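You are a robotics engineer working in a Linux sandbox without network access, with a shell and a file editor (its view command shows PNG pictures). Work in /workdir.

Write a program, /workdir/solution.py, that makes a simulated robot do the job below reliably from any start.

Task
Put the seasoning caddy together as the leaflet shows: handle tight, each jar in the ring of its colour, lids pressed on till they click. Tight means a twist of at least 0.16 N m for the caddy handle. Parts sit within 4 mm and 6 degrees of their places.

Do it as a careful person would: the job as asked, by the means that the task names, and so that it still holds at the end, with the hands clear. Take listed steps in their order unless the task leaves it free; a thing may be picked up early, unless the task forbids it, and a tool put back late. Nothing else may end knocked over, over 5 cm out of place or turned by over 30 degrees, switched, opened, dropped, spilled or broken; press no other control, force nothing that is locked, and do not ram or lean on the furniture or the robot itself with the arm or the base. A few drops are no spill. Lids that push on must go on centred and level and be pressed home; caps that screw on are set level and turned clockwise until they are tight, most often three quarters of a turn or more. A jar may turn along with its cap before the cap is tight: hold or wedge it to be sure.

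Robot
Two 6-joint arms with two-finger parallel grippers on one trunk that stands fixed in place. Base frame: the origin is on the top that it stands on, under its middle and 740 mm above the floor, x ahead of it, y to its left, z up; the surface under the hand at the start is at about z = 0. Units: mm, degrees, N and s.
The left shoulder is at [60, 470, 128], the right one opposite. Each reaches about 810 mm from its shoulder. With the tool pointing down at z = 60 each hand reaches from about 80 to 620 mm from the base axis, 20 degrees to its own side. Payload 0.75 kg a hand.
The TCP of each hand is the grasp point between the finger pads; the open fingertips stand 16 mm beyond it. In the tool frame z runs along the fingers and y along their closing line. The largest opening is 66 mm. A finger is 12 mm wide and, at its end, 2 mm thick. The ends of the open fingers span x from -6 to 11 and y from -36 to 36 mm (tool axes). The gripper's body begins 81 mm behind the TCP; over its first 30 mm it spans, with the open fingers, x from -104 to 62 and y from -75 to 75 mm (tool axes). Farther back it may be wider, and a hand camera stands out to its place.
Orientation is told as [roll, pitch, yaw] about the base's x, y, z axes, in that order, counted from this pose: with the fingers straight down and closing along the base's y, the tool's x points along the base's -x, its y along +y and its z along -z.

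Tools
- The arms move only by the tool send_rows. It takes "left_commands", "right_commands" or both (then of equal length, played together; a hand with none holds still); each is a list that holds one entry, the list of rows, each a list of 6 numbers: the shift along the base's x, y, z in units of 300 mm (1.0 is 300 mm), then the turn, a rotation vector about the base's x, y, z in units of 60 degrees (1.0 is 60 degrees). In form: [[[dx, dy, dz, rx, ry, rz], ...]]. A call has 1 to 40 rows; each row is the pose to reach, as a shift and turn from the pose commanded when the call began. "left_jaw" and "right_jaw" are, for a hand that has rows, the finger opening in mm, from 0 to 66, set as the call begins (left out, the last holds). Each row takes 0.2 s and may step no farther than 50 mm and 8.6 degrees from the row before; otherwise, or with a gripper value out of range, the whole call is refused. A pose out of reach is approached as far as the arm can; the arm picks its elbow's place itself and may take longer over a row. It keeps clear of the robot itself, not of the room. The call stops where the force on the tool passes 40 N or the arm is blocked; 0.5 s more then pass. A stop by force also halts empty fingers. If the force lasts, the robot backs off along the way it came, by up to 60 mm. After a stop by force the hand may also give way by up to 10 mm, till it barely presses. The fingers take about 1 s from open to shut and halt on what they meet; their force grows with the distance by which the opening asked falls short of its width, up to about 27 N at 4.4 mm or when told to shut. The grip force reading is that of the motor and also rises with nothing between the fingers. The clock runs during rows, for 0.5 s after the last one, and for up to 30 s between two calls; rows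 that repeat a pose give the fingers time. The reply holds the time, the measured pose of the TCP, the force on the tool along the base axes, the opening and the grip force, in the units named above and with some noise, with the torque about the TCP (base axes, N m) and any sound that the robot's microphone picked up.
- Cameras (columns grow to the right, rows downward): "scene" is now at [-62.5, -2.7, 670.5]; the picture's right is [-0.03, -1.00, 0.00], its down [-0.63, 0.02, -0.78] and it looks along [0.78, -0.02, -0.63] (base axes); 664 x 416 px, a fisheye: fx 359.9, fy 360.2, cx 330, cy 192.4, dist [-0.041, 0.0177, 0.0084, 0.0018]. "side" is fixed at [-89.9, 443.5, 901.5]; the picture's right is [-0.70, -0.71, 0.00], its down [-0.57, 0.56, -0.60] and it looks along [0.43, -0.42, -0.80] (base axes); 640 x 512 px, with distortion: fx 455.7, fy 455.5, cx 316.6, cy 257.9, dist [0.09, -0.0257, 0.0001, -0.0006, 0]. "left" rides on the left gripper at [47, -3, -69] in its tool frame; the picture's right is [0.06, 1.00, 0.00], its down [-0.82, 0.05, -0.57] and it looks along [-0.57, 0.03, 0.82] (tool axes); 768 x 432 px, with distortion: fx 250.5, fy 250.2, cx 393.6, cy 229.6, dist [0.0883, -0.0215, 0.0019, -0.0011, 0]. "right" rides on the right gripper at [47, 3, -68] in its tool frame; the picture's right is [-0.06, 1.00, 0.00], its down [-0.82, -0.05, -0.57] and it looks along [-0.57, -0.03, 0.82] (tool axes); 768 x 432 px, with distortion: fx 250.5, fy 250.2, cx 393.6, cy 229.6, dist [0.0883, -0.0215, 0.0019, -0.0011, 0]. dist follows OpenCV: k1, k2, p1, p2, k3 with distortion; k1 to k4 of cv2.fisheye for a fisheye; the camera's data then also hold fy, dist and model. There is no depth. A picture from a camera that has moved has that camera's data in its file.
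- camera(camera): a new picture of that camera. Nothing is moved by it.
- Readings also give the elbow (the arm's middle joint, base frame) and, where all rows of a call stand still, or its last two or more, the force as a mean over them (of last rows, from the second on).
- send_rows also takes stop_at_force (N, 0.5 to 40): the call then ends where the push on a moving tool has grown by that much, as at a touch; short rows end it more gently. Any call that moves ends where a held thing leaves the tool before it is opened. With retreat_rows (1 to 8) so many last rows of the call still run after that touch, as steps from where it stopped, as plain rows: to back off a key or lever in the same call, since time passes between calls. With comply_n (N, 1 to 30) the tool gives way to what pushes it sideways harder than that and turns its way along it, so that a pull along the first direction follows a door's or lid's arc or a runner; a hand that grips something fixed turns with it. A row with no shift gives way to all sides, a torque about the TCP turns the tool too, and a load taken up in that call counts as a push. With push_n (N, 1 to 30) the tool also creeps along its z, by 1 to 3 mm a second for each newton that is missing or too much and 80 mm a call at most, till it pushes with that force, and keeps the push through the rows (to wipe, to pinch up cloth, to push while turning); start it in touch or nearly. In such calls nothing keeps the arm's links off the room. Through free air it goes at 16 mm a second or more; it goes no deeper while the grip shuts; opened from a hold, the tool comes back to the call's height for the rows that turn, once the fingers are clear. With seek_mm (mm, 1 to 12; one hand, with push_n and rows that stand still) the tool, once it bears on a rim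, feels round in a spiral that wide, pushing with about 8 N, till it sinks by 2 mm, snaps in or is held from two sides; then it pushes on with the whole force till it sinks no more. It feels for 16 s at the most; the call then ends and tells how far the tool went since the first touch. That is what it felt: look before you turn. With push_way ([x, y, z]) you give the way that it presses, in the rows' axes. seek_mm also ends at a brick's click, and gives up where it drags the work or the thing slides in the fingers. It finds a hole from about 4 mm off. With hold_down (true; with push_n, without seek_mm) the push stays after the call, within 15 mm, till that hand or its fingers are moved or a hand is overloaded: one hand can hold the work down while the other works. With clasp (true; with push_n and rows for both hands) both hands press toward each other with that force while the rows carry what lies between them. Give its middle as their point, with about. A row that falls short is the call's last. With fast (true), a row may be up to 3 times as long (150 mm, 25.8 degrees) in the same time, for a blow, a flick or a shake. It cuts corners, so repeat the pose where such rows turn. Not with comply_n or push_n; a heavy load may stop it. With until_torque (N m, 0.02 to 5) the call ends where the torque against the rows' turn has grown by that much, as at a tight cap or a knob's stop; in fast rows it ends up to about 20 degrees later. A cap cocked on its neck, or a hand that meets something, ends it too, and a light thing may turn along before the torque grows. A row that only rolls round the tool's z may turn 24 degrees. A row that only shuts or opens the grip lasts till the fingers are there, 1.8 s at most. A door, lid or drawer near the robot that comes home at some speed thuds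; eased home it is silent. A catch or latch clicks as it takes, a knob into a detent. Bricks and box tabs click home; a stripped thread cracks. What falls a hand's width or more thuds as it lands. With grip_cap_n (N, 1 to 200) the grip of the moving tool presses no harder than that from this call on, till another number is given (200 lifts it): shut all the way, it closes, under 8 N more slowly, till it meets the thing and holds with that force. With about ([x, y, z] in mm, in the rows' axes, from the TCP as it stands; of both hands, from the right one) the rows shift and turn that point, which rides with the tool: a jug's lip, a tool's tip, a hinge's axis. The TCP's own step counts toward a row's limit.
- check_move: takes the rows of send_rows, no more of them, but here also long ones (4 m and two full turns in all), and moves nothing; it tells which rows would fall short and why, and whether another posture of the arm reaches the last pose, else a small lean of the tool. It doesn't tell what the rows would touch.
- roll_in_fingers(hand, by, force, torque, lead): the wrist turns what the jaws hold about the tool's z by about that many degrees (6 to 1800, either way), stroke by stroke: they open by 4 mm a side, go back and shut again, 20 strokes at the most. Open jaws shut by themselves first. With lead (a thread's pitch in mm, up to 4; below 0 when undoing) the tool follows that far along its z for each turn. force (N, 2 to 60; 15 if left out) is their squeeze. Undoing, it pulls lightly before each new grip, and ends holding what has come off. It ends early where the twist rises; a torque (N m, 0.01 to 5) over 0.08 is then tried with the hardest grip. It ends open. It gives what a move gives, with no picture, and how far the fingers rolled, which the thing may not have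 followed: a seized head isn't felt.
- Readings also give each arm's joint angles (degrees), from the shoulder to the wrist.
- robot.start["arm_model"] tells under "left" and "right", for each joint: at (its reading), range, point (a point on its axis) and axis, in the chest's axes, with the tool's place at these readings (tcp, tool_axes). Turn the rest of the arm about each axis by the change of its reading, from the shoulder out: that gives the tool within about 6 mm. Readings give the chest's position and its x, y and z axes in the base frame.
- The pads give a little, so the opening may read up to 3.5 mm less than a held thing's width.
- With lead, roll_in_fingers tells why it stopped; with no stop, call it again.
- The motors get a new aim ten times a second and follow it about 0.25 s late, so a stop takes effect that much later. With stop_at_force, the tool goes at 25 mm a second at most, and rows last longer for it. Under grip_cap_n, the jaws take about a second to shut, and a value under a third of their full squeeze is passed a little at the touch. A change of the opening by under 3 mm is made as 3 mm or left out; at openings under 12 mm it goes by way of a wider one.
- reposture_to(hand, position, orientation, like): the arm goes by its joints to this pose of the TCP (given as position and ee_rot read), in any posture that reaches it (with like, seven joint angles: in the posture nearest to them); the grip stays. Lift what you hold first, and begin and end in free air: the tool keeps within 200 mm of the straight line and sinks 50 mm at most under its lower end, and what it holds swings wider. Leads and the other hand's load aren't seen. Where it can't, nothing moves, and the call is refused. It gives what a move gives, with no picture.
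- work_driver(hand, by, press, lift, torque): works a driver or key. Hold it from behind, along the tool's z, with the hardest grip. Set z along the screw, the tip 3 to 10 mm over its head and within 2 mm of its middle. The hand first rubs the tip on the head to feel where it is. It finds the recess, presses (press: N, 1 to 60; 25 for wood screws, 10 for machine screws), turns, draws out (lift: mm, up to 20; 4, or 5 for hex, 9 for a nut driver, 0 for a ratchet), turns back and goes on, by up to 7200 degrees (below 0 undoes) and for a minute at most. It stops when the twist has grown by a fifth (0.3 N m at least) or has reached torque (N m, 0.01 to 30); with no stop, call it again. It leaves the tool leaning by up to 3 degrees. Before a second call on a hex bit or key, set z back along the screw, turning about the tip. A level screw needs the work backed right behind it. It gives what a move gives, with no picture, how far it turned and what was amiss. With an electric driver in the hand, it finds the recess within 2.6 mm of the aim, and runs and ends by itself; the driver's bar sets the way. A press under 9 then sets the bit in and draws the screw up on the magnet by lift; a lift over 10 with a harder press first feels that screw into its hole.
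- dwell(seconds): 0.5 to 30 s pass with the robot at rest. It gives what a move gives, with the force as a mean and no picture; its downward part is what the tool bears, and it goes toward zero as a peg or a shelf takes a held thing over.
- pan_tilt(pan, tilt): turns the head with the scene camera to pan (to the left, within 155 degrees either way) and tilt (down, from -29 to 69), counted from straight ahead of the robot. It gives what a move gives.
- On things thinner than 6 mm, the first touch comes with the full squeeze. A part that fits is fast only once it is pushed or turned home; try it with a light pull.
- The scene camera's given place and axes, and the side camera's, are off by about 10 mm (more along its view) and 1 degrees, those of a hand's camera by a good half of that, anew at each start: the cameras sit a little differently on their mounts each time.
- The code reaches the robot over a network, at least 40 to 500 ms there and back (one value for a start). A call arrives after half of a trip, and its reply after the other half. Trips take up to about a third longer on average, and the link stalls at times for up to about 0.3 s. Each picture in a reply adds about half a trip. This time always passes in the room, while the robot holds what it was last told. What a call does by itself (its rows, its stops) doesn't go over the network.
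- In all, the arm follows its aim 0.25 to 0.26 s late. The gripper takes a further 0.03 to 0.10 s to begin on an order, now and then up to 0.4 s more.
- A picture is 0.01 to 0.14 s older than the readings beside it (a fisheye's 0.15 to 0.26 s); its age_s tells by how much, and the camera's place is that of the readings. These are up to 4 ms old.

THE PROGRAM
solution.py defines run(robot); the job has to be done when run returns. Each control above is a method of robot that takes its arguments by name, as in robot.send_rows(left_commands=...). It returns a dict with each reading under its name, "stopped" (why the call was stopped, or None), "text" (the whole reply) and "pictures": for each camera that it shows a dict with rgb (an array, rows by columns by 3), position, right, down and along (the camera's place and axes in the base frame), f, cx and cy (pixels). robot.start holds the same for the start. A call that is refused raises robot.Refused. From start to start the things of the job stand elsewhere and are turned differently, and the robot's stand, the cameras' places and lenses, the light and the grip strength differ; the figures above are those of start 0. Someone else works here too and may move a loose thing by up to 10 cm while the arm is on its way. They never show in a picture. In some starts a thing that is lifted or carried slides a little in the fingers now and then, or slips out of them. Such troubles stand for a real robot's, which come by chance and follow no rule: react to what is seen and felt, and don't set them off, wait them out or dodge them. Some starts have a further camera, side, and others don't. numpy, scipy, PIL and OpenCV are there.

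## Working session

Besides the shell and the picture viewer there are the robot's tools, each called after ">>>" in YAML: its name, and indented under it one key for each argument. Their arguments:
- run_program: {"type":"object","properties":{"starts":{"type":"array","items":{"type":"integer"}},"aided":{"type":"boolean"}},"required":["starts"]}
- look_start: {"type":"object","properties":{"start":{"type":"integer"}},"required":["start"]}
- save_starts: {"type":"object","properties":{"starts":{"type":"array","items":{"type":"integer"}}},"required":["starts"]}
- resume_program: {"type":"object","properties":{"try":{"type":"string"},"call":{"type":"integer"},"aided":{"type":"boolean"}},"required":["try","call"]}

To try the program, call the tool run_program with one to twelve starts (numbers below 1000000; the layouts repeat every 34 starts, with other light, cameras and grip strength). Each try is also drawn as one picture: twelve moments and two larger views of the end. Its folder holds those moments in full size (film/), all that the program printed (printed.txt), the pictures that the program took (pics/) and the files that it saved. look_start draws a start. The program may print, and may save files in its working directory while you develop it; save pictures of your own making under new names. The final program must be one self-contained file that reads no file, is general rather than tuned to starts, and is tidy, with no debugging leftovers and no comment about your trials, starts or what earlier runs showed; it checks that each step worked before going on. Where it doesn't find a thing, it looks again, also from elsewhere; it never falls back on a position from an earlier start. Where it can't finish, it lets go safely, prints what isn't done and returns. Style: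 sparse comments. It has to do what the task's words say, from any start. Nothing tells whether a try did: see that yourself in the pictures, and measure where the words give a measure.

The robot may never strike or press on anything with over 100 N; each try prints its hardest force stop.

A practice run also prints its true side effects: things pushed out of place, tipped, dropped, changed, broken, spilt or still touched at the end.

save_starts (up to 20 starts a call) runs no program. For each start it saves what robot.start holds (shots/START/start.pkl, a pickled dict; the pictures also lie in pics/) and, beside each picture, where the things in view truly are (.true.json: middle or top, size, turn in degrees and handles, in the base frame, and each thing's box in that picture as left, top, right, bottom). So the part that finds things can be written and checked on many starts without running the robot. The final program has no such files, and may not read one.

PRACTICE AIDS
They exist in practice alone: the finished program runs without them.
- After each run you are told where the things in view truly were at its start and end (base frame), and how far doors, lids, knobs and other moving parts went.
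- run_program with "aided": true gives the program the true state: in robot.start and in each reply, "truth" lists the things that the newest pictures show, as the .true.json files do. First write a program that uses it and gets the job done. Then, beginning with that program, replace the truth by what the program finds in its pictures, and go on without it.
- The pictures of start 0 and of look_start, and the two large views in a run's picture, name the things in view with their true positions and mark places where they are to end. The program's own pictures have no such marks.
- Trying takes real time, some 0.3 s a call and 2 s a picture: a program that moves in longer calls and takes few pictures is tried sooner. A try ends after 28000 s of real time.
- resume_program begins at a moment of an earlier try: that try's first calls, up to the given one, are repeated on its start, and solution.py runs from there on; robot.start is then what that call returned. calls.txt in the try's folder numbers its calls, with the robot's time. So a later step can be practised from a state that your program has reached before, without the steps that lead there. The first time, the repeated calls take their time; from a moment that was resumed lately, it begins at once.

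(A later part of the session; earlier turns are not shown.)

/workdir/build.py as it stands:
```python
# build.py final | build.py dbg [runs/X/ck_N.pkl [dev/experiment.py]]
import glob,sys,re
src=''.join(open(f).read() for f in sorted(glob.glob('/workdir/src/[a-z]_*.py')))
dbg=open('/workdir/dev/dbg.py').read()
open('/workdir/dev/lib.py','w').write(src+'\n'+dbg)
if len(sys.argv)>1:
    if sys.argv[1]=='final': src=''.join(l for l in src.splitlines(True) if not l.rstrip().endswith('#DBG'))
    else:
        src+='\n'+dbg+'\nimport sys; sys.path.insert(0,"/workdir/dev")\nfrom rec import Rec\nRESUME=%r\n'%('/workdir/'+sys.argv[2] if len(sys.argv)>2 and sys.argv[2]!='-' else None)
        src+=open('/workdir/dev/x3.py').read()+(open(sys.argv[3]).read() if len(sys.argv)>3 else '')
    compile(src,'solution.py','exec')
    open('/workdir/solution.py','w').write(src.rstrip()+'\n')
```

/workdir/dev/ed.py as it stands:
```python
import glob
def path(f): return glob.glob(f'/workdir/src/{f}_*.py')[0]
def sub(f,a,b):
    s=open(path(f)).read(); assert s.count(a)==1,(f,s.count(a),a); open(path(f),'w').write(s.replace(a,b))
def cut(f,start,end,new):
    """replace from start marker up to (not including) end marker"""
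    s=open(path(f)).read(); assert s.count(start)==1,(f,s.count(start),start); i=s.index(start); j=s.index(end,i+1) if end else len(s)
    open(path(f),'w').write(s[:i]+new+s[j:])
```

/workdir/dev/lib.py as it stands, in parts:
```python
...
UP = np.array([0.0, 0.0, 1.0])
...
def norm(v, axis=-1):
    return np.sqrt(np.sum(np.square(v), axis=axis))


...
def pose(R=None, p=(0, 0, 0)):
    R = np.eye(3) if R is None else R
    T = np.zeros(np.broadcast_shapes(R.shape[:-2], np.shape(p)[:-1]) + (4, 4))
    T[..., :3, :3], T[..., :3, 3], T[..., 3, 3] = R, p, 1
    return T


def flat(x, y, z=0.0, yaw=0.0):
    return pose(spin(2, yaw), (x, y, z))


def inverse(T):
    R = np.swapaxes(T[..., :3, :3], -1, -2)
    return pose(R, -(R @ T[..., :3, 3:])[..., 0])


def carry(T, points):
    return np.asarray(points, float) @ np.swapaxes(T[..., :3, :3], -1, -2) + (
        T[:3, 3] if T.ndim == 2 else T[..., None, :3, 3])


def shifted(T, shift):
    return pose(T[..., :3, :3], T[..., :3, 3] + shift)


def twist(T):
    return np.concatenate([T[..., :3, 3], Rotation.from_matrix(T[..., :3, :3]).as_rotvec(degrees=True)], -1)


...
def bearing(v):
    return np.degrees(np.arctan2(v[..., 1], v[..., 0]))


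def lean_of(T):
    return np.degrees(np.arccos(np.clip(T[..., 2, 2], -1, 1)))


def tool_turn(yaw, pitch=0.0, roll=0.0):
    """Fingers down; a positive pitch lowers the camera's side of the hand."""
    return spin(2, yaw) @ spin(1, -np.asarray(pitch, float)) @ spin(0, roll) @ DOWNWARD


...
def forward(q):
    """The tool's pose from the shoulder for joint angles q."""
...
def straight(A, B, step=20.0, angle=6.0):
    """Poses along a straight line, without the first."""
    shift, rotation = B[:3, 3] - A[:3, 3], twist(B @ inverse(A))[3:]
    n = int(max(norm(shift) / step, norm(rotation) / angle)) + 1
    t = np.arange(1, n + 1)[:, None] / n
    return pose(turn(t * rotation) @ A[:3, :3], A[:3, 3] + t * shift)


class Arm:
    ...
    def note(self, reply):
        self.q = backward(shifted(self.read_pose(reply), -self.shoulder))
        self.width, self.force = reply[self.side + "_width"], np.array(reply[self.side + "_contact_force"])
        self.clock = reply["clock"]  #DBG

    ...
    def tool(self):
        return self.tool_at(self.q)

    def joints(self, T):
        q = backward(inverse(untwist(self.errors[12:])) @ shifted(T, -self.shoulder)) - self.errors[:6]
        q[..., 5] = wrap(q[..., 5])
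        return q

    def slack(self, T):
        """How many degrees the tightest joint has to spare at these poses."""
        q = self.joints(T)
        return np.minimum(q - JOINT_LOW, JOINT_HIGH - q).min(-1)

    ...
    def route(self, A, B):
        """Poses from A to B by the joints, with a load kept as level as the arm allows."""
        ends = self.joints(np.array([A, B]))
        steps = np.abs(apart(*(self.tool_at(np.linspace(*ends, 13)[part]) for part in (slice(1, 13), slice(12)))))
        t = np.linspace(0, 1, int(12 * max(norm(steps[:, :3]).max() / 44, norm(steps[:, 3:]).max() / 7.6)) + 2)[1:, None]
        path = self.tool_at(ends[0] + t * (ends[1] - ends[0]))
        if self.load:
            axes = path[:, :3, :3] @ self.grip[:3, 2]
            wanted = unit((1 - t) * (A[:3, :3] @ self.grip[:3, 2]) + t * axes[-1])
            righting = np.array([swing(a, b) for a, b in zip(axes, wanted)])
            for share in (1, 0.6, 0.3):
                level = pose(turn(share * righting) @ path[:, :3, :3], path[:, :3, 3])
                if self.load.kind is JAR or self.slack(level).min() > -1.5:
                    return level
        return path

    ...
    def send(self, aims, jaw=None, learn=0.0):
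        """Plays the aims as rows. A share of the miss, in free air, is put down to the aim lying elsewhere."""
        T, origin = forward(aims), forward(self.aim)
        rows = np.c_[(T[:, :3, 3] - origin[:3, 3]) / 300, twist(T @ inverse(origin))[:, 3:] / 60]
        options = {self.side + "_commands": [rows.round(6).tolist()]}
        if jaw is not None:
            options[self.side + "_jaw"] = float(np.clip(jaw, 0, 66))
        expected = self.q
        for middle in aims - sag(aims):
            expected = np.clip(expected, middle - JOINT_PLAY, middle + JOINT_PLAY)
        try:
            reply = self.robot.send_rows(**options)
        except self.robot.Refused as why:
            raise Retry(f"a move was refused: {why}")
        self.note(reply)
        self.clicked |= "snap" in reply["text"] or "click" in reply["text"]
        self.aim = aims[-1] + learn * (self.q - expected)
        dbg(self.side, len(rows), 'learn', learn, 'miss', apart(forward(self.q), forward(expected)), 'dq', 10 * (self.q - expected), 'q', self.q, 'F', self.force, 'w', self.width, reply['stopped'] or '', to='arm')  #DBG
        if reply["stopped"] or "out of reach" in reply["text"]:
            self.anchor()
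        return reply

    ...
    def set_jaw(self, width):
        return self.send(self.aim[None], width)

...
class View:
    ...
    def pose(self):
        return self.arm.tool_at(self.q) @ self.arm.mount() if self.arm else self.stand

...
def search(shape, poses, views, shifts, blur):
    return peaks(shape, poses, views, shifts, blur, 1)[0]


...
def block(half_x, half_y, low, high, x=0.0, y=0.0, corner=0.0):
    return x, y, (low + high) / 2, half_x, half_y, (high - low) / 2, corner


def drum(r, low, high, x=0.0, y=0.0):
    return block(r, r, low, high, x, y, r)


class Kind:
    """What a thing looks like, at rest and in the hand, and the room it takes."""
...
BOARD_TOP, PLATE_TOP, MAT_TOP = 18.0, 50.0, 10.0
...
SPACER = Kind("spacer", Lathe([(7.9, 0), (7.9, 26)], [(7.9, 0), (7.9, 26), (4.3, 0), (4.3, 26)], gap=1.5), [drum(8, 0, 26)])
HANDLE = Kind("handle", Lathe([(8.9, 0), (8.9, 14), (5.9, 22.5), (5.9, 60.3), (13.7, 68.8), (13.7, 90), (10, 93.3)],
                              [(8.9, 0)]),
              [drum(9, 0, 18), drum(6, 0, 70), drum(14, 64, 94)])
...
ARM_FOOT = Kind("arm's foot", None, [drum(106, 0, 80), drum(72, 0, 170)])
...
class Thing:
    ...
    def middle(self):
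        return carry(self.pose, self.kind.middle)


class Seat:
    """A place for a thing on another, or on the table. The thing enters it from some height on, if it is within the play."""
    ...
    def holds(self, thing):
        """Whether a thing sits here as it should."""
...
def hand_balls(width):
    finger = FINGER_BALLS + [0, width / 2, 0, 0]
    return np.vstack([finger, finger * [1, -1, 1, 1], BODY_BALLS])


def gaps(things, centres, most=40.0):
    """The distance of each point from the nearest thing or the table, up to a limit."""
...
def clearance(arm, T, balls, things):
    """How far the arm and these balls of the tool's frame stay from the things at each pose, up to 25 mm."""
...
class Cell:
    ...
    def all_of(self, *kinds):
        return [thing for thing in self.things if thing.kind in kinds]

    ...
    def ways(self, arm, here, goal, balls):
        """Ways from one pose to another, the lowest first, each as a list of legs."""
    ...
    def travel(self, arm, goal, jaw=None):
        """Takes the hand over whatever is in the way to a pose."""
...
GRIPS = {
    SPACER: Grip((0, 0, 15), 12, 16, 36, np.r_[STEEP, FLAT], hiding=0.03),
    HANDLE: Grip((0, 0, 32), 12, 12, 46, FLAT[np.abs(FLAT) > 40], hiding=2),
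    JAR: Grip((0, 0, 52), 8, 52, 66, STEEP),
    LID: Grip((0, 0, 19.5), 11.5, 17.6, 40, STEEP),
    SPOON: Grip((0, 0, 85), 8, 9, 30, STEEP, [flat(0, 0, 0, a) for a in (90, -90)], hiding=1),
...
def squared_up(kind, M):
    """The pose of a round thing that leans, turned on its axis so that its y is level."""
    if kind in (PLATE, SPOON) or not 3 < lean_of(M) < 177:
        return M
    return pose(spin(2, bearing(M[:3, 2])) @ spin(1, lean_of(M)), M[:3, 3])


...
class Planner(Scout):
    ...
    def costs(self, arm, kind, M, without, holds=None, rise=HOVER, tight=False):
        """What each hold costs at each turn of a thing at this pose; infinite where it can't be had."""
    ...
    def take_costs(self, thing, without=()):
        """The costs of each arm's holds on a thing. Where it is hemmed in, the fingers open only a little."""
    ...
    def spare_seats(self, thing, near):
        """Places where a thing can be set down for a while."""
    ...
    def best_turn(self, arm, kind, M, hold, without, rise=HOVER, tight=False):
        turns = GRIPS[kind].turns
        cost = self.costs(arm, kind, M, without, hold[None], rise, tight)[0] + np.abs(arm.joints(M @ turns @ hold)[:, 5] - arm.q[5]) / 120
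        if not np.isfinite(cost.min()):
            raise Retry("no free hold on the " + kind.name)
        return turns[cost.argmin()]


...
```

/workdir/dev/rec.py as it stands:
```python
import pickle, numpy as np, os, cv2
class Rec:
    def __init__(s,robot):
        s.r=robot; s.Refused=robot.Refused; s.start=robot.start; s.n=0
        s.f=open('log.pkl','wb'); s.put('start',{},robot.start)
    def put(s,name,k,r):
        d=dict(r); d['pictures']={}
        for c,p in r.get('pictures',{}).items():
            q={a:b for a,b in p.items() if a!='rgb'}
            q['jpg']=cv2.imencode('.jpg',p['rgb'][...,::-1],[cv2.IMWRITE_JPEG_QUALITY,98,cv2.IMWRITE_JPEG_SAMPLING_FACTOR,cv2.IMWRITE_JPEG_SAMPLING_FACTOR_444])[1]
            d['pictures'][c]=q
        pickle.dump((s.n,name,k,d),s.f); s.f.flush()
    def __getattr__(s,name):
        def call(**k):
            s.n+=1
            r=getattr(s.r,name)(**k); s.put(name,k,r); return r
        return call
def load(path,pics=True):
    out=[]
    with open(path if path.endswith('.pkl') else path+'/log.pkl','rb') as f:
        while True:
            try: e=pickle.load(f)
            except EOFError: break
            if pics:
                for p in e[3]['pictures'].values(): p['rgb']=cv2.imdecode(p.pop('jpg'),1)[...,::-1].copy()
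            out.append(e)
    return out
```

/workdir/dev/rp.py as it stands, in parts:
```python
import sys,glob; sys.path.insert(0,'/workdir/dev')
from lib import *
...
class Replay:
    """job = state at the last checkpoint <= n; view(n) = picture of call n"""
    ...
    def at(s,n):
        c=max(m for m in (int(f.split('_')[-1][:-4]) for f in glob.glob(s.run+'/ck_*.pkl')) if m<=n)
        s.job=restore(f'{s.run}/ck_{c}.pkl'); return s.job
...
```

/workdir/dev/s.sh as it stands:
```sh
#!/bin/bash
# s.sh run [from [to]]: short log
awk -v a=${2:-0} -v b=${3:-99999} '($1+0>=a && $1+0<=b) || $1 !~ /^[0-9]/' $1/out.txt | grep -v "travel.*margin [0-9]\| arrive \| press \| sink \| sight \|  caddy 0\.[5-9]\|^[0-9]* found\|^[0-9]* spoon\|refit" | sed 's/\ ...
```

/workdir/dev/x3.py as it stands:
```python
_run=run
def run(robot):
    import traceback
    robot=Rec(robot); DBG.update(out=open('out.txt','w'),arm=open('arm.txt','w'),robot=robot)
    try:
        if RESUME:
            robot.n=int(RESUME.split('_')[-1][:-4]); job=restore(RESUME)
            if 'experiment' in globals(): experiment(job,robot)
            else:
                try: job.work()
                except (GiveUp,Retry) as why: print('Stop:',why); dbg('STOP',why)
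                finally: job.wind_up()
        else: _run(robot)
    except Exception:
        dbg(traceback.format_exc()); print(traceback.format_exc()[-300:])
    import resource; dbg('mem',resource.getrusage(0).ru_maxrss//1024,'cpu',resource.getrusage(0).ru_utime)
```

```bash
cd /workdir && cat > dev/t96.py <<'E'
from rp import *
r=Replay('033_start64'); j=r.at(209)
a=j.arms[0]; print(a.load, a.q.round(), a.tool[:3,3].round(), lean_of(a.tool))
import glob; print(sorted(glob.glob(r.run+'/ck_*')))
j=r.at(202); a=j.arms[0]; h=j.all_of(HANDLE)[0]
a.note(r.log[209][2]); a.load=h; a.grip=inverse(GRIPS[HANDLE].holds[0])
print(a.q.round(), a.tool[:3,3].round(), lean_of(a.tool), bearing(a.tool[:3,0]), a.slack(a.tool), bearing(h.pose[:3,2]))
seat=Seat(j.base, flat(0, 0, PLATE_TOP + 4), 8, 1.3)
for s in j.spare_seats(h,[a.shoulder]):
    c=j.costs(a,HANDLE,s.pose,[h],inverse(a.grip)[None]).min()
    if np.isfinite(c):
        goal=shifted(s.pose@j.best_turn(a,HANDLE,s.pose,inverse(a.grip),[h],25)@inverse(a.grip),22*UP)
        print(goal[:3,3].round(),a.joints(goal).round(),round(c,1))
        if abs(goal[0,3]-270)<3:
            balls=j.balls(a,a.width)
            for legs in list(j.ways(a,a.tool,goal,balls))[:4]:
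                rows=np.concatenate(legs); path=np.concatenate([straight(A,B,12) for A,B in zip([a.tool,*rows],rows)])
                room=j.room(a,path,balls); sl=a.slack(path); i=room.argmin(); k=sl.argmin()
                print('   ',len(path),'room',i,room[i].round(),path[i,:3,3].round(),'slack',k,sl[k].round(),a.joints(path[k]).round(), [ (t.name, clearance(a,path[i][None],balls,[t]).round()) for t in j.things if t is not h and clearance(a,path[i][None],balls,[t])<15])
E
python3 dev/t96.py; awk '$1>=148 && $1<=156' runs/033_start61/arm.txt | cut -c1-200; W=190 dev/s.sh runs/033_start61 147 172; python3 - <<'E'
import sys; sys.path.insert(0,'/workdir/dev')
from rp import *
r=Replay('033_start61')
for n in range(148,172):
    t=r.log[n][2].get('text','')
    if 'out of reach' in t: print(n,t[t.find('out of reach'):][:230])
j=r.at(164); s=[t for t in j.all_of(SPACER) if not t.done][0]; print(s.middle.round(),bearing(s.pose[:3,2]),bearing(s.middle-j.arms[0].shoulder)); print(j.take_costs(s).round(1))
print([(t.name,t.middle.round()) for t in j.things if norm(t.middle-s.middle)<250])
E
```

```text
None [-61.  46.  41.  -1.  93. -61.] [332. -15. 104.] 179.4629468339499
['runs/033_start64/ck_102.pkl', 'runs/033_start64/ck_133.pkl', 'runs/033_start64/ck_155.pkl', 'runs/033_start64/ck_178.pkl', 'runs/033_start64/ck_202.pkl', 'runs/033_start64/ck_77.pkl']
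[ -27.   23.   89.    1.   72. -142.] [454. 278.  73.] 175.6084448674739 -68.33414258162777 25.337318512323634 -68.20553354906859
[271. 165.  55.] [-57.  10. 113.   3.  55. 118.] 0.0
    72 room 71 21.0 [271. 165.  55.] slack 32 -11.0 [ -41.   12.   95.    1.   73. -178.] []
    79 room 78 21.0 [271. 165.  55.] slack 37 -12.0 [ -42.   -0.  112.    1.   69. -179.] []
    98 room 97 21.0 [271. 165.  55.] slack 46 -12.0 [ -42.  -13.  126.    1.   68. -179.] []
    76 room 75 21.0 [271. 165.  55.] slack 34 -11.0 [ -41.   11.   92.    1.   77. -178.] []
[277. 152.  55.] [-58.  14. 107.   3.  60.  73.] 0.0
[290. 146.  55.] [-56.  17. 102.   1.  64.  31.] 0.0
[303. 152.  55.] [-52.  18. 100.  -2.  66.  -9.] 0.0
[309. 165.  55.] [-49.  16. 103.  -4.  63. -50.] 0.0
[303. 178.  55.] [-48.  12. 109.  -6.  58. -93.] 0.0
[290. 184.  55.] [ -50.    9.  114.   -4.   54. -140.] 0.0
[275. 176.  54.] [-62.  10. 113.  17.  58. 150.] 5.0
[106.  78.  44.] [-84.   8. 119.   3.  38.  91.] 5.0
[125.  56.  45.] [-81.  22.  96.  -0.  66.   6.] 0.0
[138.  62.  45.] [-78.  21.  98.  -3.  65. -34.] 0.0
[144.  75.  45.] [-76.  18. 103.  -5.  60. -76.] 0.0
[138.  88.  45.] [ -77.   14.  109.   -5.   55. -122.] 0.0
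[128.  94.  44.] [ -72.   14.  110.  -19.   58. -154.] 5.3
[112.  88.  45.] [-83.  13. 111.   2.  53. 137.] 0.0
[121. 135.  45.] [-82.   7. 119.   4.  53.  93.] 0.0
[127. 122.  45.] [-81.  11. 114.   3.  58.  50.] 0.0
[140. 116.  45.] [-78.  13. 110.   0.  61.   9.] 0.0
[153. 122.  45.] [-74.  12. 111.  -3.  60. -30.] 0.0
[159. 135.  45.] [-71.   9. 116.  -5.  56. -71.] 0.0
[153. 148.  45.] [ -72.    5.  121.   -5.   52. -116.] 0.0
[143. 154.  44.] [ -66.    7.  121.  -19.   56. -147.] 5.0
[127. 148.  45.] [-80.   3. 124.   2.  49. 141.] 0.0
148 left 15 learn 1.00 miss [-4.3 -0.5 35.2 -0.1 -0.5 0] dq [-5.3 -62.8 -27.1 0.9 82.7 -20.9] q [-19.3 -17.2 139 -10.9 84.9 -24.8] F [0.6 -0.5 2.3] w 35.70 
150 left 1 learn 0.00 miss [-0.1 0.2 -0.4 -0.1 0.1 -0.2] dq [0.8 0.9 0.5 -0.1 -0.4 2.7] q [-19.2 -17.1 139 -11.0 84.8 -24.6] F [1.3 -1.4 1.4] w 23.70 
151 left 4 learn 1.00 miss [-3.7 -0.2 67.0 0 0.5 5.3] dq [18.4 -118 -49.3 -10.0 165 -57.2] q [-19.2 -16.5 140 -10.9 84.1 -24.5] F [0.9 -1.8 2.9] w 23.70 
152 left 6 learn 0.90 miss [-3.7 -0.1 77.4 0.1 0.5 5.3] dq [18.3 -140 -55.3 -7.5 192 -63.3] q [-19.3 -16.5 140 -10.9 84.1 -24.5] F [0.7 -0.1 2.3] w 23.70 
153 left 6 learn 0.90 miss [-3.9 0 77.3 0.1 0.5 5.3] dq [18.4 -140 -54.8 -7.5 192 -63.2] q [-19.2 -16.6 140 -10.9 84.0 -24.5] F [0.6 0.2 2.5] w 23.70 
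154 left 6 learn 0.90 miss [-4.0 0 77.3 0.1 0.5 5.3] dq [18.3 -140 -54.6 -7.5 192 -63.3] q [-19.3 -16.6 140 -10.9 84.0 -24.5] F [0.9 -0.8 2.1] w 23.70 
155 left 18 learn 0.00 miss [-4.1 0.1 80.6 0.1 0.6 5.3] dq [18.9 -147 -56.4 -6.8 201 -64.7] q [-19.2 -16.5 140 -11.0 84.1 -24.4] F [-0.3 -0.4 1.9] w 23.70 
156 left 1 learn 0.00 miss [-0.2 0.3 0 0 0 0] dq [0.6 -0.6 0.5 0.3 0.2 0.5] q [-19.1 -16.6 140 -10.9 84.1 -24.4] F [0.6 1.0 1.3] w 23.70 
147 spot spacer 0.74 [0.3 -0.9 0 0 0 0] T[1.2 0.5 0] tilt 0/0
147 DONE spacer [0.3 -0.9 0] 264.60 123.30
147 plan spacer [167 386 4.8] 89.97 left hold 20 cost 76.68 67.68 0.00 to [212 49.1 17.9] 0.00 True
149 spot spacer 0.47 [0.1 2.2 0.1 0 -1 -5.2] T[0 -0.2 -2.9] tilt 89/90
155 RETRY the fingers don't get around the spacer
164 plan spacer [167 387 7.6] 90.37 left hold 20 cost 20.58 8.61 0.00 to [212 49.1 17.9] 0.00 True
166 spot spacer 0.47 [-0.2 0.4 -0.1 0 0.8 -0.4] T[-0.1 -0.2 -0.7] tilt 91/90
171 RETRY the fingers don't get around the spacer
148 out of reach, approached as far as the arm can: row 13 (row 13: the arm would meet the robot's body; short by 13.0 mm and 0.0 degrees)
right_position: [284.8, -407.6, 247.3]
right_ee_rot: [0.9, 0.8, 1.7]
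right_contact_force: [0.0,
151 out of reach, approached as far as the arm can: row 1 (row 1: the arm would meet the robot's body; short by 23.0 mm and 2.0 degrees)
right_position: [284.8, -407.6, 247.3]
right_ee_rot: [0.9, 0.8, 1.7]
right_contact_force: [0.2, 0
152 out of reach, approached as far as the arm can: row 1 (row 1: the arm would meet the robot's body; short by 38.0 mm and 3.0 degrees)
right_position: [284.8, -407.6, 247.3]
right_ee_rot: [0.9, 0.8, 1.7]
right_contact_force: [-0.3, 
153 out of reach, approached as far as the arm can: row 1 (row 1: the arm would meet the robot's body; short by 37.0 mm and 3.0 degrees)
right_position: [284.8, -407.6, 247.3]
right_ee_rot: [0.9, 0.8, 1.7]
right_contact_force: [0.5, 0
154 out of reach, approached as far as the arm can: row 1 (row 1: the arm would meet the robot's body; short by 38.0 mm and 3.0 degrees)
right_position: [284.8, -407.6, 247.3]
right_ee_rot: [0.9, 0.8, 1.7]
right_contact_force: [0.0, -
155 out of reach, approached as far as the arm can: row 1 (row 1: the arm would meet the robot's body; short by 8.0 mm and 1.0 degrees)
right_position: [284.8, -407.6, 247.3]
right_ee_rot: [0.9, 0.8, 1.7]
right_contact_force: [-0.3, -
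165 out of reach, approached as far as the arm can: row 15 (row 15: the arm would meet the robot's body; short by 4.0 mm and 0.0 degrees)
right_position: [284.8, -407.6, 247.3]
right_ee_rot: [0.9, 0.7, 1.7]
right_contact_force: [0.2, 
167 out of reach, approached as far as the arm can: row 1 (row 1: the arm would meet the robot's body; short by 22.0 mm and 1.0 degrees)
right_position: [284.8, -407.6, 247.3]
right_ee_rot: [0.9, 0.7, 1.7]
right_contact_force: [0.6, 0
168 out of reach, approached as far as the arm can: row 1 (row 1: the arm would meet the robot's body; short by 37.0 mm and 1.0 degrees)
right_position: [284.8, -407.6, 247.3]
right_ee_rot: [0.9, 0.7, 1.7]
right_contact_force: [-0.1, 
169 out of reach, approached as far as the arm can: row 1 (row 1: the arm would meet the robot's body; short by 36.0 mm and 1.0 degrees)
right_position: [284.8, -407.6, 247.3]
right_ee_rot: [0.9, 0.7, 1.7]
right_contact_force: [0.3, -
170 out of reach, approached as far as the arm can: row 1 (row 1: the arm would meet the robot's body; short by 33.0 mm and 1.0 degrees)
right_position: [284.8, -407.6, 247.3]
right_ee_rot: [0.9, 0.7, 1.7]
right_contact_force: [0.4, 0
171 out of reach, approached as far as the arm can: row 1 (row 1: the arm would meet the robot's body; short by 9.0 mm and 1.0 degrees)
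right_position: [284.8, -407.6, 247.3]
right_ee_rot: [0.9, 0.7, 1.7]
right_contact_force: [-0.3, 0
[167. 387.   8.] 2.9123508835726315 -37.917323935316
[[ inf  inf  inf  inf  inf  inf  inf  inf  inf  inf  inf  inf 26.1 13.2
  13.6  inf  inf  inf  inf  inf 11.6  8.6 25.   inf  inf]
 [ inf  inf  inf  inf  inf  inf  inf  inf  inf  inf  inf  inf  inf  inf
   inf  inf  inf  inf  inf  inf  inf  inf  inf  inf  inf]]
[("arm's foot", array([ 60., 470.,  85.])), ('plate', array([300., 249.,  23.])), ('mat', array([323., 265.,  11.])), ('spacer', array([167., 387.,   8.]))]
```

```bash
cd /workdir && cat > dev/e26.py <<'E'
from ed import *
sub('b',"""            for share in (1, 0.6, 0.3):
""","""            for share in (1, 0.6, 0.3) if norm(righting).max() < 60 else ():
""")
E
python3 dev/e26.py; cat dev/rec.py | head -40; sed -n '/^def tool_turn/,/^$/p;/^def swing/,/^$/p' src/*.py; cat > dev/x20.py <<'E'
def experiment(job,robot):
    import re,pickle
    arm=job.arms[0]
    job.travel(arm,pose(tool_turn(0,0),(260,380,200)),0)
    out=[]
    def probe(b,z,yaw,pitch,roll,jaw):
        way=np.array([np.cos(np.radians(b)),np.sin(np.radians(b)),0])
        R=tool_turn(b+yaw,pitch,roll)
        P=[pose(R,way*230+(200-128)*UP),pose(R,way*230+(z-128)*UP),pose(R,way*190+(z-128)*UP),pose(R,way*90+(z-128)*UP)]
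        T=np.array(P); origin=forward(arm.aim)
        rows=np.c_[(T[:, :3, 3] - origin[:3, 3]) / 300, twist(T @ inverse(origin))[:, 3:] / 60]
        try: t=robot.check_move(left_commands=[rows.round(6).tolist()])['text']
        except robot.Refused as e: t='REF '+str(e)
        out.append((b,z,yaw,pitch,roll,jaw,P[-1],t))
        if len(out)<3: dbg(t)
    for z in (24,):
        for b in range(-100,41,5): probe(b,z,0,-25,0,0); probe(b,z,0,25,0,0)
    for b in (-45,-15):
        for z in (40,60,75,90,105,120): probe(b,z,0,-25,0,0); probe(b,z,0,25,0,0)
    for jaw in (0,24,36,66):
        arm.set_jaw(jaw); robot.dwell(seconds=1)
        for b in (-45,-15):
            for yaw in (0,45,90,135):
                for pitch in (0,-20,20): probe(b,24,yaw,pitch,0,jaw)
    pickle.dump(out,open('foot.pkl','wb'))
E
python3 build.py dbg runs/033_start61/ck_164.pkl dev/x20.py
```

```text
import pickle, numpy as np, os, cv2
class Rec:
    def __init__(s,robot):
        s.r=robot; s.Refused=robot.Refused; s.start=robot.start; s.n=0
        s.f=open('log.pkl','wb'); s.put('start',{},robot.start)
    def put(s,name,k,r):
        d=dict(r); d['pictures']={}
        for c,p in r.get('pictures',{}).items():
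            q={a:b for a,b in p.items() if a!='rgb'}
            q['jpg']=cv2.imencode('.jpg',p['rgb'][...,::-1],[cv2.IMWRITE_JPEG_QUALITY,98,cv2.IMWRITE_JPEG_SAMPLING_FACTOR,cv2.IMWRITE_JPEG_SAMPLING_FACTOR_444])[1]
            d['pictures'][c]=q
        pickle.dump((s.n,name,k,d),s.f); s.f.flush()
    def __getattr__(s,name):
        def call(**k):
            s.n+=1
            r=getattr(s.r,name)(**k); s.put(name,k,r); return r
        return call
def load(path,pics=True):
    out=[]
    with open(path if path.endswith('.pkl') else path+'/log.pkl','rb') as f:
        while True:
            try: e=pickle.load(f)
            except EOFError: break
            if pics:
                for p in e[3]['pictures'].values(): p['rgb']=cv2.imdecode(p.pop('jpg'),1)[...,::-1].copy()
            out.append(e)
    return out
def swing(a, b):
    """The shortest rotation vector that takes direction a to b."""
    axis = np.cross(a, b)
    if norm(axis) < 1e-9 and np.dot(a, b) < 0:
        return 180 * unit(np.cross(a, [0.6, 0.8, 0.0]))
    return unit(axis) * np.degrees(np.arctan2(norm(axis), np.dot(a, b)))

def tool_turn(yaw, pitch=0.0, roll=0.0):
    """Fingers down; a positive pitch lowers the camera's side of the hand."""
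    return spin(2, yaw) @ spin(1, -np.asarray(pitch, float)) @ spin(0, roll) @ DOWNWARD
```

>>> resume_program:
  try: "033_start61"
  call: 164
  aided: true

```text
start 61: the program ran to its end; ended at 328 s after 187 calls; force stops 0; side effects: none; picture: runs/034_start61/film.png
truly, at the start (base frame, mm): caddy base middle [304.0, -16.0, 31.0], turned -81.0 degrees; brass spacer middle [167.0, 387.0, 8.0], turned 92.0 degrees; brass spacer middle [484.0, 167.0, 13.0], turned 76.0 degrees; brass spacer middle [453.0, 84.0, 13.0], turned 74.0 degrees; brass spacer middle [437.0, 254.0, 23.0], turned -137.0 degrees; jar holder plate middle [300.0, 250.0, 23.0], turned 7.0 degrees; chilli flake jar middle [340.0, -192.0, 43.0], turned -90.0 degrees; seasoning spoon middle [420.0, -210.0, 65.0], turned -90.0 degrees; sugar jar middle [340.0, -274.0, 43.0], turned -90.0 degrees; seasoning spoon middle [420.0, -280.0, 65.0], turned -90.0 degrees; peanut jar middle [340.0, -356.0, 43.0], turned -90.0 degrees; seasoning spoon middle [420.0, -350.0, 65.0], turned -90.0 degrees; green chilli jar middle [371.0, -470.0, 43.0], turned 179.0 degrees; seasoning spoon middle [420.0, -420.0, 65.0], turned -90.0 degrees; caddy handle middle [454.0, 347.0, 19.0], turned 21.0 degrees; jar lid middle [215.0, -196.0, 23.0], turned -171.0 degrees
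truly, at the end (base frame, mm): caddy base middle [303.0, -16.0, 31.0], turned -80.0 degrees; brass spacer middle [167.0, 387.0, 8.0], turned 92.0 degrees; brass spacer middle [395.0, -82.0, 31.0], turned 54.0 degrees; brass spacer middle [369.0, 75.0, 31.0], turned 69.0 degrees; brass spacer middle [238.0, -109.0, 31.0], turned -170.0 degrees; jar holder plate middle [300.0, 250.0, 23.0], turned 7.0 degrees; chilli flake jar middle [340.0, -192.0, 43.0], turned -90.0 degrees; seasoning spoon middle [420.0, -210.0, 65.0], turned -90.0 degrees; sugar jar middle [340.0, -274.0, 43.0], turned -90.0 degrees; seasoning spoon middle [420.0, -280.0, 65.0], turned -90.0 degrees; peanut jar middle [340.0, -356.0, 43.0], turned -90.0 degrees; seasoning spoon middle [420.0, -350.0, 65.0], turned -90.0 degrees; green chilli jar middle [371.0, -470.0, 43.0], turned 179.0 degrees; seasoning spoon middle [420.0, -420.0, 65.0], turned -90.0 degrees; caddy handle middle [454.0, 347.0, 19.0], turned 23.0 degrees; jar lid middle [215.0, -196.0, 23.0], turned -171.0 degrees
```

```bash
cd /workdir && tail -20 runs/034_start61/out.txt | cut -c1-400
```

```text
166 left hand would fall short: row 4 (row 4: the arm would meet the robot's body; short by 35.0 mm and 0.0 degrees; no clear posture reaches the last pose from here)
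167 left hand would fall short: row 3, 4 (row 3: the arm would meet the robot's body; short by 17.0 mm and 0.0 degrees; no clear posture reaches the last pose from here)
351 mem 86 cpu 0.55
```

```bash
cd /workdir && cat > dev/t97.py <<'E'
from rp import *
import pickle,re
out=pickle.load(open('runs/034_start61/foot.pkl','rb'))
sh=np.array([0,0,128.])
for b,z,yaw,pitch,roll,jaw,P,t in out:
    m=re.search(r'\(row (\d): (.*?); short by ([\d.]+) mm',t)
    if not m: print(b,z,yaw,pitch,jaw,t[:80]); continue
    row=int(m[1]); r={3:190,4:90}.get(row,np.nan)+float(m[3])
    way=np.array([np.cos(np.radians(b)),np.sin(np.radians(b)),0])
    T=pose(P[:3,:3],way*r+z*UP); B=hand_balls(jaw); C=carry(T,B[:,:3])
    if np.isnan(r): continue
    g=gaps([Thing(ARM_FOOT,np.eye(4))],np.maximum(C,[-1e4,-1e4,40]),60.)-B[:,3]; i=g.argmin()
    if pitch==25 and yaw==0 and jaw==0: continue
    print(b,z,'yaw',yaw,'p',pitch,'jaw',jaw,'r',r,'gap',g[i].round(),B[i].round().astype(int),'' if 'body' in m[2] else m[2][:30])
E
python3 dev/t97.py | awk '{printf "%s%s", $0, (NR%2? "  ||  ":"\n")}'
```

```text
-100 24 yaw 0 p -25 jaw 0 r 125.0 gap 4.0 [ 8  1 15  1]   ||  -95 24 yaw 0 p -25 jaw 0 r 122.0 gap 1.0 [ 8  1 15  1] 
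-90 24 yaw 0 p -25 jaw 0 r 120.0 gap -1.0 [ 8  1 15  1]   ||  -85 24 yaw 0 p -25 jaw 0 r 121.0 gap 0.0 [ 8  1 15  1] 
-80 24 yaw 0 p -25 jaw 0 r 119.0 gap -2.0 [ 8  1 15  1]   ||  -75 24 yaw 0 p -25 jaw 0 r 116.0 gap -5.0 [ 8  1 15  1] 
-70 24 yaw 0 p -25 jaw 0 r 122.0 gap 1.0 [ 8  1 15  1]   ||  -65 24 yaw 0 p -25 jaw 0 r 125.0 gap 4.0 [ 8  1 15  1] 
-60 24 yaw 0 p -25 jaw 0 r 127.0 gap 6.0 [ 8  1 15  1]   ||  -55 24 yaw 0 p -25 jaw 0 r 128.0 gap 7.0 [ 8 -1 15  1] 
-50 24 yaw 0 p -25 jaw 0 r 128.0 gap 7.0 [ 8  1 15  1]   ||  -45 24 yaw 0 p -25 jaw 0 r 128.0 gap 7.0 [ 8  1 15  1] 
-40 24 yaw 0 p -25 jaw 0 r 127.0 gap 6.0 [ 8 -1 15  1]   ||  -35 24 yaw 0 p -25 jaw 0 r 127.0 gap 6.0 [ 8  1 15  1] 
-30 24 yaw 0 p -25 jaw 0 r 128.0 gap 7.0 [ 8  1 15  1]   ||  -25 24 yaw 0 p -25 jaw 0 r 128.0 gap 7.0 [ 8  1 15  1] 
-20 24 yaw 0 p -25 jaw 0 r 127.0 gap 6.0 [ 8  1 15  1]   ||  -15 24 yaw 0 p -25 jaw 0 r 124.0 gap 3.0 [ 8  1 15  1] 
-10 24 yaw 0 p -25 jaw 0 r 123.0 gap 2.0 [ 8  1 15  1]   ||  -5 24 yaw 0 p -25 jaw 0 r 120.0 gap -1.0 [ 8  1 15  1] 
0 24 yaw 0 p -25 jaw 0 r 119.0 gap -2.0 [ 8  1 15  1]   ||  5 24 yaw 0 p -25 jaw 0 r 123.0 gap 2.0 [ 8  1 15  1] 
10 24 yaw 0 p -25 jaw 0 r 125.0 gap 4.0 [ 8 -1 15  1]   ||  15 24 yaw 0 p -25 jaw 0 r 126.0 gap 5.0 [ 8  1 15  1] 
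20 24 yaw 0 p -25 jaw 0 r 128.0 gap 7.0 [ 8  1 15  1]   ||  25 24 yaw 0 p -25 jaw 0 r 127.0 gap 6.0 [ 8  1 15  1] 
30 24 yaw 0 p -25 jaw 0 r 129.0 gap 8.0 [ 8  1 15  1]   ||  35 24 yaw 0 p -25 jaw 0 r 129.0 gap 8.0 [ 8  1 15  1] 
40 24 yaw 0 p -25 jaw 0 r 129.0 gap 8.0 [ 8  1 15  1]   ||  -45 40 yaw 0 p -25 jaw 0 r 131.0 gap 10.0 [ 8  1 15  1] 
-45 60 yaw 0 p -25 jaw 0 r 133.0 gap 12.0 [ 8  1 15  1]   ||  -45 75 yaw 0 p -25 jaw 0 r 133.0 gap 12.0 [ 8  1 15  1] 
-45 90 yaw 0 p -25 jaw 0 r 133.0 gap 12.0 [ 8  1 15  1]   ||  -45 105 0 -25 0 every row is in reach
-45 120 0 -25 0 every row is in reach  ||  -45 120 0 25 0 every row is in reach
-15 40 yaw 0 p -25 jaw 0 r 127.0 gap 6.0 [ 8 -1 15  1]   ||  -15 60 yaw 0 p -25 jaw 0 r 130.0 gap 9.0 [ 8 -1 15  1] 
-15 75 yaw 0 p -25 jaw 0 r 130.0 gap 9.0 [ 8 -1 15  1]   ||  -15 90 yaw 0 p -25 jaw 0 r 130.0 gap 9.0 [ 8 -1 15  1] 
-15 105 yaw 0 p -25 jaw 0 r 99.0 gap 10.0 [ 0  1 15  1]   ||  -15 120 0 -25 0 every row is in reach
-15 120 0 25 0 every row is in reach  ||  -45 24 yaw 0 p 0 jaw 0 r 146.0 gap 5.0 [ 52   0 -78  17] 
-45 24 yaw 0 p -20 jaw 0 r 128.0 gap 8.0 [ 8  1 15  1]   ||  -45 24 yaw 0 p 20 jaw 0 r 205.0 gap 6.0 [ 52   0 -78  17] 
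-45 24 yaw 45 p 0 jaw 0 r 154.0 gap 7.0 [ 13  23 -70  20]   ||  -45 24 yaw 45 p -20 jaw 0 r 143.0 gap 14.0 [ 13  23 -70  20] 
-45 24 yaw 45 p 20 jaw 0 r 166.0 gap -2.0 [ 14  60 -98  21]   ||  -45 24 yaw 90 p 0 jaw 0 r 143.0 gap -9.0 [ 14  60 -98  21] 
-45 24 yaw 90 p -20 jaw 0 r 156.0 gap 5.0 [ 14  60 -98  21]   ||  -45 24 yaw 90 p 20 jaw 0 r 162.0 gap 11.0 [ 14  60 -98  21] 
-45 24 yaw 135 p 0 jaw 0 r 160.0 gap 7.0 [ -84    0 -115   38]   ||  -45 24 yaw 135 p -20 jaw 0 r 188.0 gap -2.0 [ -84    0 -115   38] 
-45 24 yaw 135 p 20 jaw 0 r 143.0 gap 8.0 [ -84    0 -115   38]   ||  -15 24 yaw 0 p 0 jaw 0 r 145.0 gap 4.0 [ 52   0 -78  17] 
-15 24 yaw 0 p -20 jaw 0 r 126.0 gap 6.0 [ 8  1 15  1]   ||  -15 24 yaw 0 p 20 jaw 0 r 202.0 gap 3.0 [ 52   0 -78  17] 
-15 24 yaw 45 p 0 jaw 0 r 151.0 gap 4.0 [ 13  23 -70  20]   ||  -15 24 yaw 45 p -20 jaw 0 r 136.0 gap 8.0 [ 13  23 -70  20] 
-15 24 yaw 45 p 20 jaw 0 r 183.0 gap 10.0 [ 14  60 -98  21]   ||  -15 24 yaw 90 p 0 jaw 0 r 143.0 gap -9.0 [-14  60 -98  21] 
-15 24 yaw 90 p -20 jaw 0 r 143.0 gap -8.0 [ 14  60 -98  21]   ||  -15 24 yaw 90 p 20 jaw 0 r 143.0 gap -8.0 [-14  60 -98  21] 
-15 24 yaw 135 p 0 jaw 0 r 151.0 gap -1.0 [ -84    0 -115   38]   ||  -15 24 yaw 135 p -20 jaw 0 r 201.0 gap 7.0 [ -84    0 -115   38] 
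-15 24 yaw 135 p 20 jaw 0 r 137.0 gap 3.0 [ -84    0 -115   38]   ||  -45 24 yaw 0 p 0 jaw 24 r 145.0 gap 4.0 [ 52   0 -78  17] 
-45 24 yaw 0 p -20 jaw 24 r 128.0 gap 9.0 [ 8 13 15  1]   ||  -45 24 yaw 0 p 20 jaw 24 r 205.0 gap 6.0 [ 52   0 -78  17] 
-45 24 yaw 45 p 0 jaw 24 r 166.0 gap 10.0 [ 13  35 -70  20]   ||  -45 24 yaw 45 p -20 jaw 24 r 151.0 gap 16.0 [ 13  35 -70  20] 
-45 24 yaw 45 p 20 jaw 24 r 177.0 gap 1.0 [ 13  35 -70  20]   ||  -45 24 yaw 90 p 0 jaw 24 r 155.0 gap 0.0 [-13  35 -70  20] 
-45 24 yaw 90 p -20 jaw 24 r 158.0 gap 3.0 [ 13  35 -70  20]   ||  -45 24 yaw 90 p 20 jaw 24 r 162.0 gap 6.0 [-13  35 -70  20] 
-45 24 yaw 135 p 0 jaw 24 r 168.0 gap 12.0 [-13  35 -70  20]   ||  -45 24 yaw 135 p -20 jaw 24 r 188.0 gap -2.0 [ -84    0 -115   38] 
-45 24 yaw 135 p 20 jaw 24 r 150.0 gap 13.0 [-13  31 -52  16]   ||  -15 24 yaw 0 p 0 jaw 24 r 145.0 gap 4.0 [ 52   0 -78  17] 
-15 24 yaw 0 p -20 jaw 24 r 126.0 gap 7.0 [ 8 13 15  1]   ||  -15 24 yaw 0 p 20 jaw 24 r 202.0 gap 3.0 [ 52   0 -78  17] 
-15 24 yaw 45 p 0 jaw 24 r 158.0 gap 4.0 [ 13  35 -70  20]   ||  -15 24 yaw 45 p -20 jaw 24 r 141.0 gap 7.0 [  9  31 -52  16] 
-15 24 yaw 45 p 20 jaw 24 r 183.0 gap 7.0 [ 13  35 -70  20]   ||  -15 24 yaw 90 p 0 jaw 24 r 156.0 gap 1.0 [-13  35 -70  20] 
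-15 24 yaw 90 p -20 jaw 24 r 155.0 gap 0.0 [-13  35 -70  20]   ||  -15 24 yaw 90 p 20 jaw 24 r 156.0 gap 1.0 [ 13  35 -70  20] 
-15 24 yaw 135 p 0 jaw 24 r 161.0 gap 6.0 [-13  35 -70  20]   ||  -15 24 yaw 135 p -20 jaw 24 r 201.0 gap 7.0 [ -84    0 -115   38] 
-15 24 yaw 135 p 20 jaw 24 r 149.0 gap 12.0 [-13  31 -52  16]   ||  -45 24 yaw 0 p 0 jaw 36 r 145.0 gap 4.0 [ 52   0 -78  17] 
-45 24 yaw 0 p -20 jaw 36 r 128.0 gap 10.0 [ 8 19 15  1]   ||  -45 24 yaw 0 p 20 jaw 36 r 205.0 gap 6.0 [ 52   0 -78  17] 
-45 24 yaw 45 p 0 jaw 36 r 169.0 gap 10.0 [ 13  41 -70  20]   ||  -45 24 yaw 45 p -20 jaw 36 r 154.0 gap 15.0 [ 13  41 -70  20] 
-45 24 yaw 45 p 20 jaw 36 r 182.0 gap 2.0 [ 13  41 -70  20]   ||  -45 24 yaw 90 p 0 jaw 36 r 161.0 gap 0.0 [ 13  41 -70  20] 
-45 24 yaw 90 p -20 jaw 36 r 164.0 gap 3.0 [ 13  41 -70  20]   ||  -45 24 yaw 90 p 20 jaw 36 r 162.0 gap 1.0 [ 13  41 -70  20] 
-45 24 yaw 135 p 0 jaw 36 r 171.0 gap 12.0 [-13  41 -70  20]   ||  -45 24 yaw 135 p -20 jaw 36 r 188.0 gap -2.0 [ -84    0 -115   38] 
-45 24 yaw 135 p 20 jaw 36 r 151.0 gap 10.0 [-13  37 -52  16]   ||  -15 24 yaw 0 p 0 jaw 36 r 143.0 gap 2.0 [ 52   0 -78  17] 
-15 24 yaw 0 p -20 jaw 36 r 126.0 gap 8.0 [ 8 19 15  1]   ||  -15 24 yaw 0 p 20 jaw 36 r 202.0 gap 3.0 [ 52   0 -78  17] 
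-15 24 yaw 45 p 0 jaw 36 r 160.0 gap 2.0 [ 13  41 -70  20]   ||  -15 24 yaw 45 p -20 jaw 36 r 142.0 gap 5.0 [  9  37 -52  16] 
-15 24 yaw 45 p 20 jaw 36 r 183.0 gap 3.0 [ 13  41 -70  20]   ||  -15 24 yaw 90 p 0 jaw 36 r 161.0 gap 0.0 [-13  41 -70  20] 
-15 24 yaw 90 p -20 jaw 36 r 160.0 gap -1.0 [-13  41 -70  20]   ||  -15 24 yaw 90 p 20 jaw 36 r 161.0 gap 0.0 [ 13  41 -70  20] 
-15 24 yaw 135 p 0 jaw 36 r 166.0 gap 7.0 [-13  41 -70  20]   ||  -15 24 yaw 135 p -20 jaw 36 r 201.0 gap 7.0 [ -84    0 -115   38] 
-15 24 yaw 135 p 20 jaw 36 r 152.0 gap 11.0 [-13  37 -52  16]   ||  -45 24 yaw 0 p 0 jaw 66 r 138.0 gap -3.0 [ 52   0 -78  17] 
-45 24 yaw 0 p -20 jaw 66 r 123.0 gap 9.0 [ 8 34 15  1]   ||  -45 24 yaw 0 p 20 jaw 66 r 205.0 gap 6.0 [ 52   0 -78  17] 
-45 24 yaw 45 p 0 jaw 66 r 178.0 gap 10.0 [ 13  56 -70  20]   ||  -45 24 yaw 45 p -20 jaw 66 r 162.0 gap 16.0 [ 13  56 -70  20] 
-45 24 yaw 45 p 20 jaw 66 r 191.0 gap 1.0 [ 13  56 -70  20]   ||  -45 24 yaw 90 p 0 jaw 66 r 177.0 gap 1.0 [ 13  56 -70  20] 
-45 24 yaw 90 p -20 jaw 66 r 178.0 gap 2.0 [ 13  56 -70  20]   ||  -45 24 yaw 90 p 20 jaw 66 r 178.0 gap 2.0 [-13  56 -70  20] 
-45 24 yaw 135 p 0 jaw 66 r 178.0 gap 10.0 [-13  56 -70  20]   ||  -45 24 yaw 135 p -20 jaw 66 r 193.0 gap 1.0 [ -84    0 -115   38] 
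-45 24 yaw 135 p 20 jaw 66 r 155.0 gap 7.0 [-13  52 -52  16]   ||  -15 24 yaw 0 p 0 jaw 66 r 139.0 gap -2.0 [ 52   0 -78  17] 
-15 24 yaw 0 p -20 jaw 66 r 123.0 gap 9.0 [ 8 34 15  1]   ||  -15 24 yaw 0 p 20 jaw 66 r 202.0 gap 3.0 [ 52   0 -78  17] 
-15 24 yaw 45 p 0 jaw 66 r 166.0 gap 1.0 [ 13  56 -70  20]   ||  -15 24 yaw 45 p -20 jaw 66 r 152.0 gap 7.0 [  9  52 -52  16] 
-15 24 yaw 45 p 20 jaw 66 r 183.0 gap -6.0 [ 13  56 -70  20]   ||  -15 24 yaw 90 p 0 jaw 66 r 176.0 gap 0.0 [-13  56 -70  20] 
-15 24 yaw 90 p -20 jaw 66 r 176.0 gap 0.0 [-13  56 -70  20]   ||  -15 24 yaw 90 p 20 jaw 66 r 177.0 gap 1.0 [ 13  56 -70  20] 
-15 24 yaw 135 p 0 jaw 66 r 176.0 gap 8.0 [-13  56 -70  20]   ||  -15 24 yaw 135 p -20 jaw 66 r 201.0 gap 7.0 [ -84    0 -115   38] 
-15 24 yaw 135 p 20 jaw 66 r 160.0 gap 12.0 [-13  52 -52  16]   ||  
```

```bash
cd /workdir && cat > dev/t98.py <<'E'
from rp import *
import pickle,re
out=pickle.load(open('runs/034_start61/foot.pkl','rb'))
D=[]
for b,z,yaw,pitch,roll,jaw,P,t in out:
    m=re.search(r'\(row (\d): (.*?); short by ([\d.]+) mm',t)
    if not m or int(m[1])<3: continue
    r={3:190,4:90}[int(m[1])]+float(m[3]); way=np.array([np.cos(np.radians(b)),np.sin(np.radians(b)),0])
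    if b in(-45,-15): D.append((b,pose(P[:3,:3],way*r+z*UP),hand_balls(jaw)))
for sol in ([drum(118,0,88),drum(79,0,170)],[drum(118,0,82),drum(79,0,170)],[block(108,108,0,84,corner=84),drum(78,0,170)],[block(110,110,0,82,corner=90),drum(78,0,170)]):
    K=Kind('z',None,sol); G={-45:[],-15:[]}
    for b,T,B in D:
        g=gaps([Thing(K,np.eye(4))],np.maximum(carry(T,B[:,:3]),[-1e4,-1e4,40]),60.)-B[:,3]; G[b].append(g.min())
    print([np.percentile(G[b],[0,25,50,75,90,100]).round() for b in G])
K=Kind('z',None,[block(110,110,0,82,corner=90),drum(78,0,170)])
for run,n in (('033_start61',164),('029_start14',157),('033_start48',100),('033_start67',198),('026_start8',133)):
  r=Replay(run); j=r.at(n); a=j.arms[0]; g=GRIPS[SPACER]
  for s in j.all_of(SPACER):
    if norm(s.middle[:2]-a.shoulder[:2])>165: continue
    M=squared_up(SPACER,s.pose); c=j.costs(a,SPACER,M,[s],tight=True); T=M@g.turns@g.holds[:,None]; res=[]
    for h,t in zip(*np.where(np.isfinite(c))):
        B=hand_balls(24); C=carry(forward(a.joints(T[h,t])),B[:,:3])+128*UP
        room=(gaps([Thing(K,np.eye(4))],np.maximum(C,[-1e4,-1e4,40]),60.)-B[:,3]).min()
        res.append((round(room,1),h,t,round(c[h,t]-60,1)))
    print(run,s.middle.round(),round(lean_of(M)),[tuple(map(float,x)) for x in sorted(res)[::-1][:7]])
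E
python3 build.py; python3 dev/t98.py
```

```text
[array([-48., -13.,  -5.,  -2.,   0.,   2.]), array([-48., -13.,  -9.,  -5.,  -3.,   2.])]
[array([-48., -10.,  -5.,  -1.,   1.,   4.]), array([-48., -10.,  -6.,  -4.,  -3.,   5.])]
[array([-48.,  -9.,  -4.,  -1.,   1.,   6.]), array([-48.,  -8.,  -2.,  -1.,   3.,   6.])]
[array([-48.,  -9.,  -4.,  -1.,   1.,   6.]), array([-48.,  -7.,  -3.,  -1.,   2.,   6.])]
033_start61 [167. 387.   8.] 90 [(6.0, 21.0, 1.0, 12.1), (6.0, 13.0, 13.0, 22.8), (5.4, 20.0, 1.0, 15.7), (5.4, 14.0, 13.0, 28.8), (5.2, 22.0, 1.0, 9.4), (4.0, 12.0, 13.0, 17.6), (3.9, 24.0, 2.0, 60.0)]
029_start14 [171. 441.  13.] 0 [(-2.9, 1.0, 23.0, 25.2), (-3.3, 2.0, 23.0, 28.8), (-3.3, 0.0, 23.0, 27.2), (-3.6, 16.0, 23.0, 29.2), (-3.8, 15.0, 23.0, 31.0), (-5.0, 1.0, 0.0, 72.1), (-5.1, 0.0, 0.0, 76.7)]
033_start48 [171. 440.  14.] 0 [(-2.5, 1.0, 23.0, 23.4), (-2.9, 2.0, 23.0, 27.0), (-2.9, 0.0, 23.0, 25.4), (-3.2, 16.0, 23.0, 27.3), (-3.4, 15.0, 23.0, 29.1), (-4.5, 1.0, 0.0, 66.6), (-4.7, 0.0, 0.0, 71.1)]
033_start48 [133. 339.  14.] 0 [(20.0, 17.0, 10.0, 9.1), (20.0, 16.0, 19.0, 3.5), (20.0, 16.0, 18.0, 3.5), (20.0, 1.0, 21.0, 1.3), (20.0, 1.0, 20.0, 1.3), (20.0, 1.0, 19.0, 1.3), (20.0, 1.0, 18.0, 1.3)]
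033_start67 [211. 417.   8.] 89 [(20.0, 24.0, 34.0, 51.1), (20.0, 24.0, 2.0, 50.1), (20.0, 23.0, 34.0, 61.6), (20.0, 23.0, 2.0, 58.0), (20.0, 22.0, 35.0, 7.0), (20.0, 22.0, 2.0, 68.3), (20.0, 21.0, 35.0, 9.2)]
026_start8 [193. 429.  23.] 0 [(15.9, 16.0, 23.0, 5.9), (15.6, 0.0, 23.0, 2.2), (15.3, 2.0, 23.0, 0.6), (15.3, 1.0, 23.0, 1.3), (13.8, 16.0, 0.0, 7.6), (13.4, 0.0, 0.0, 2.7), (13.1, 1.0, 0.0, 1.3)]
026_start8 [204. 530.   6.] 93 [(20.0, 21.0, 1.0, 35.9), (20.0, 20.0, 1.0, 41.7), (20.0, 13.0, 13.0, 57.3), (19.5, 15.0, 12.0, 12.0), (18.9, 12.0, 13.0, 47.3), (18.4, 22.0, 1.0, 29.2), (14.6, 14.0, 12.0, 8.5)]
```

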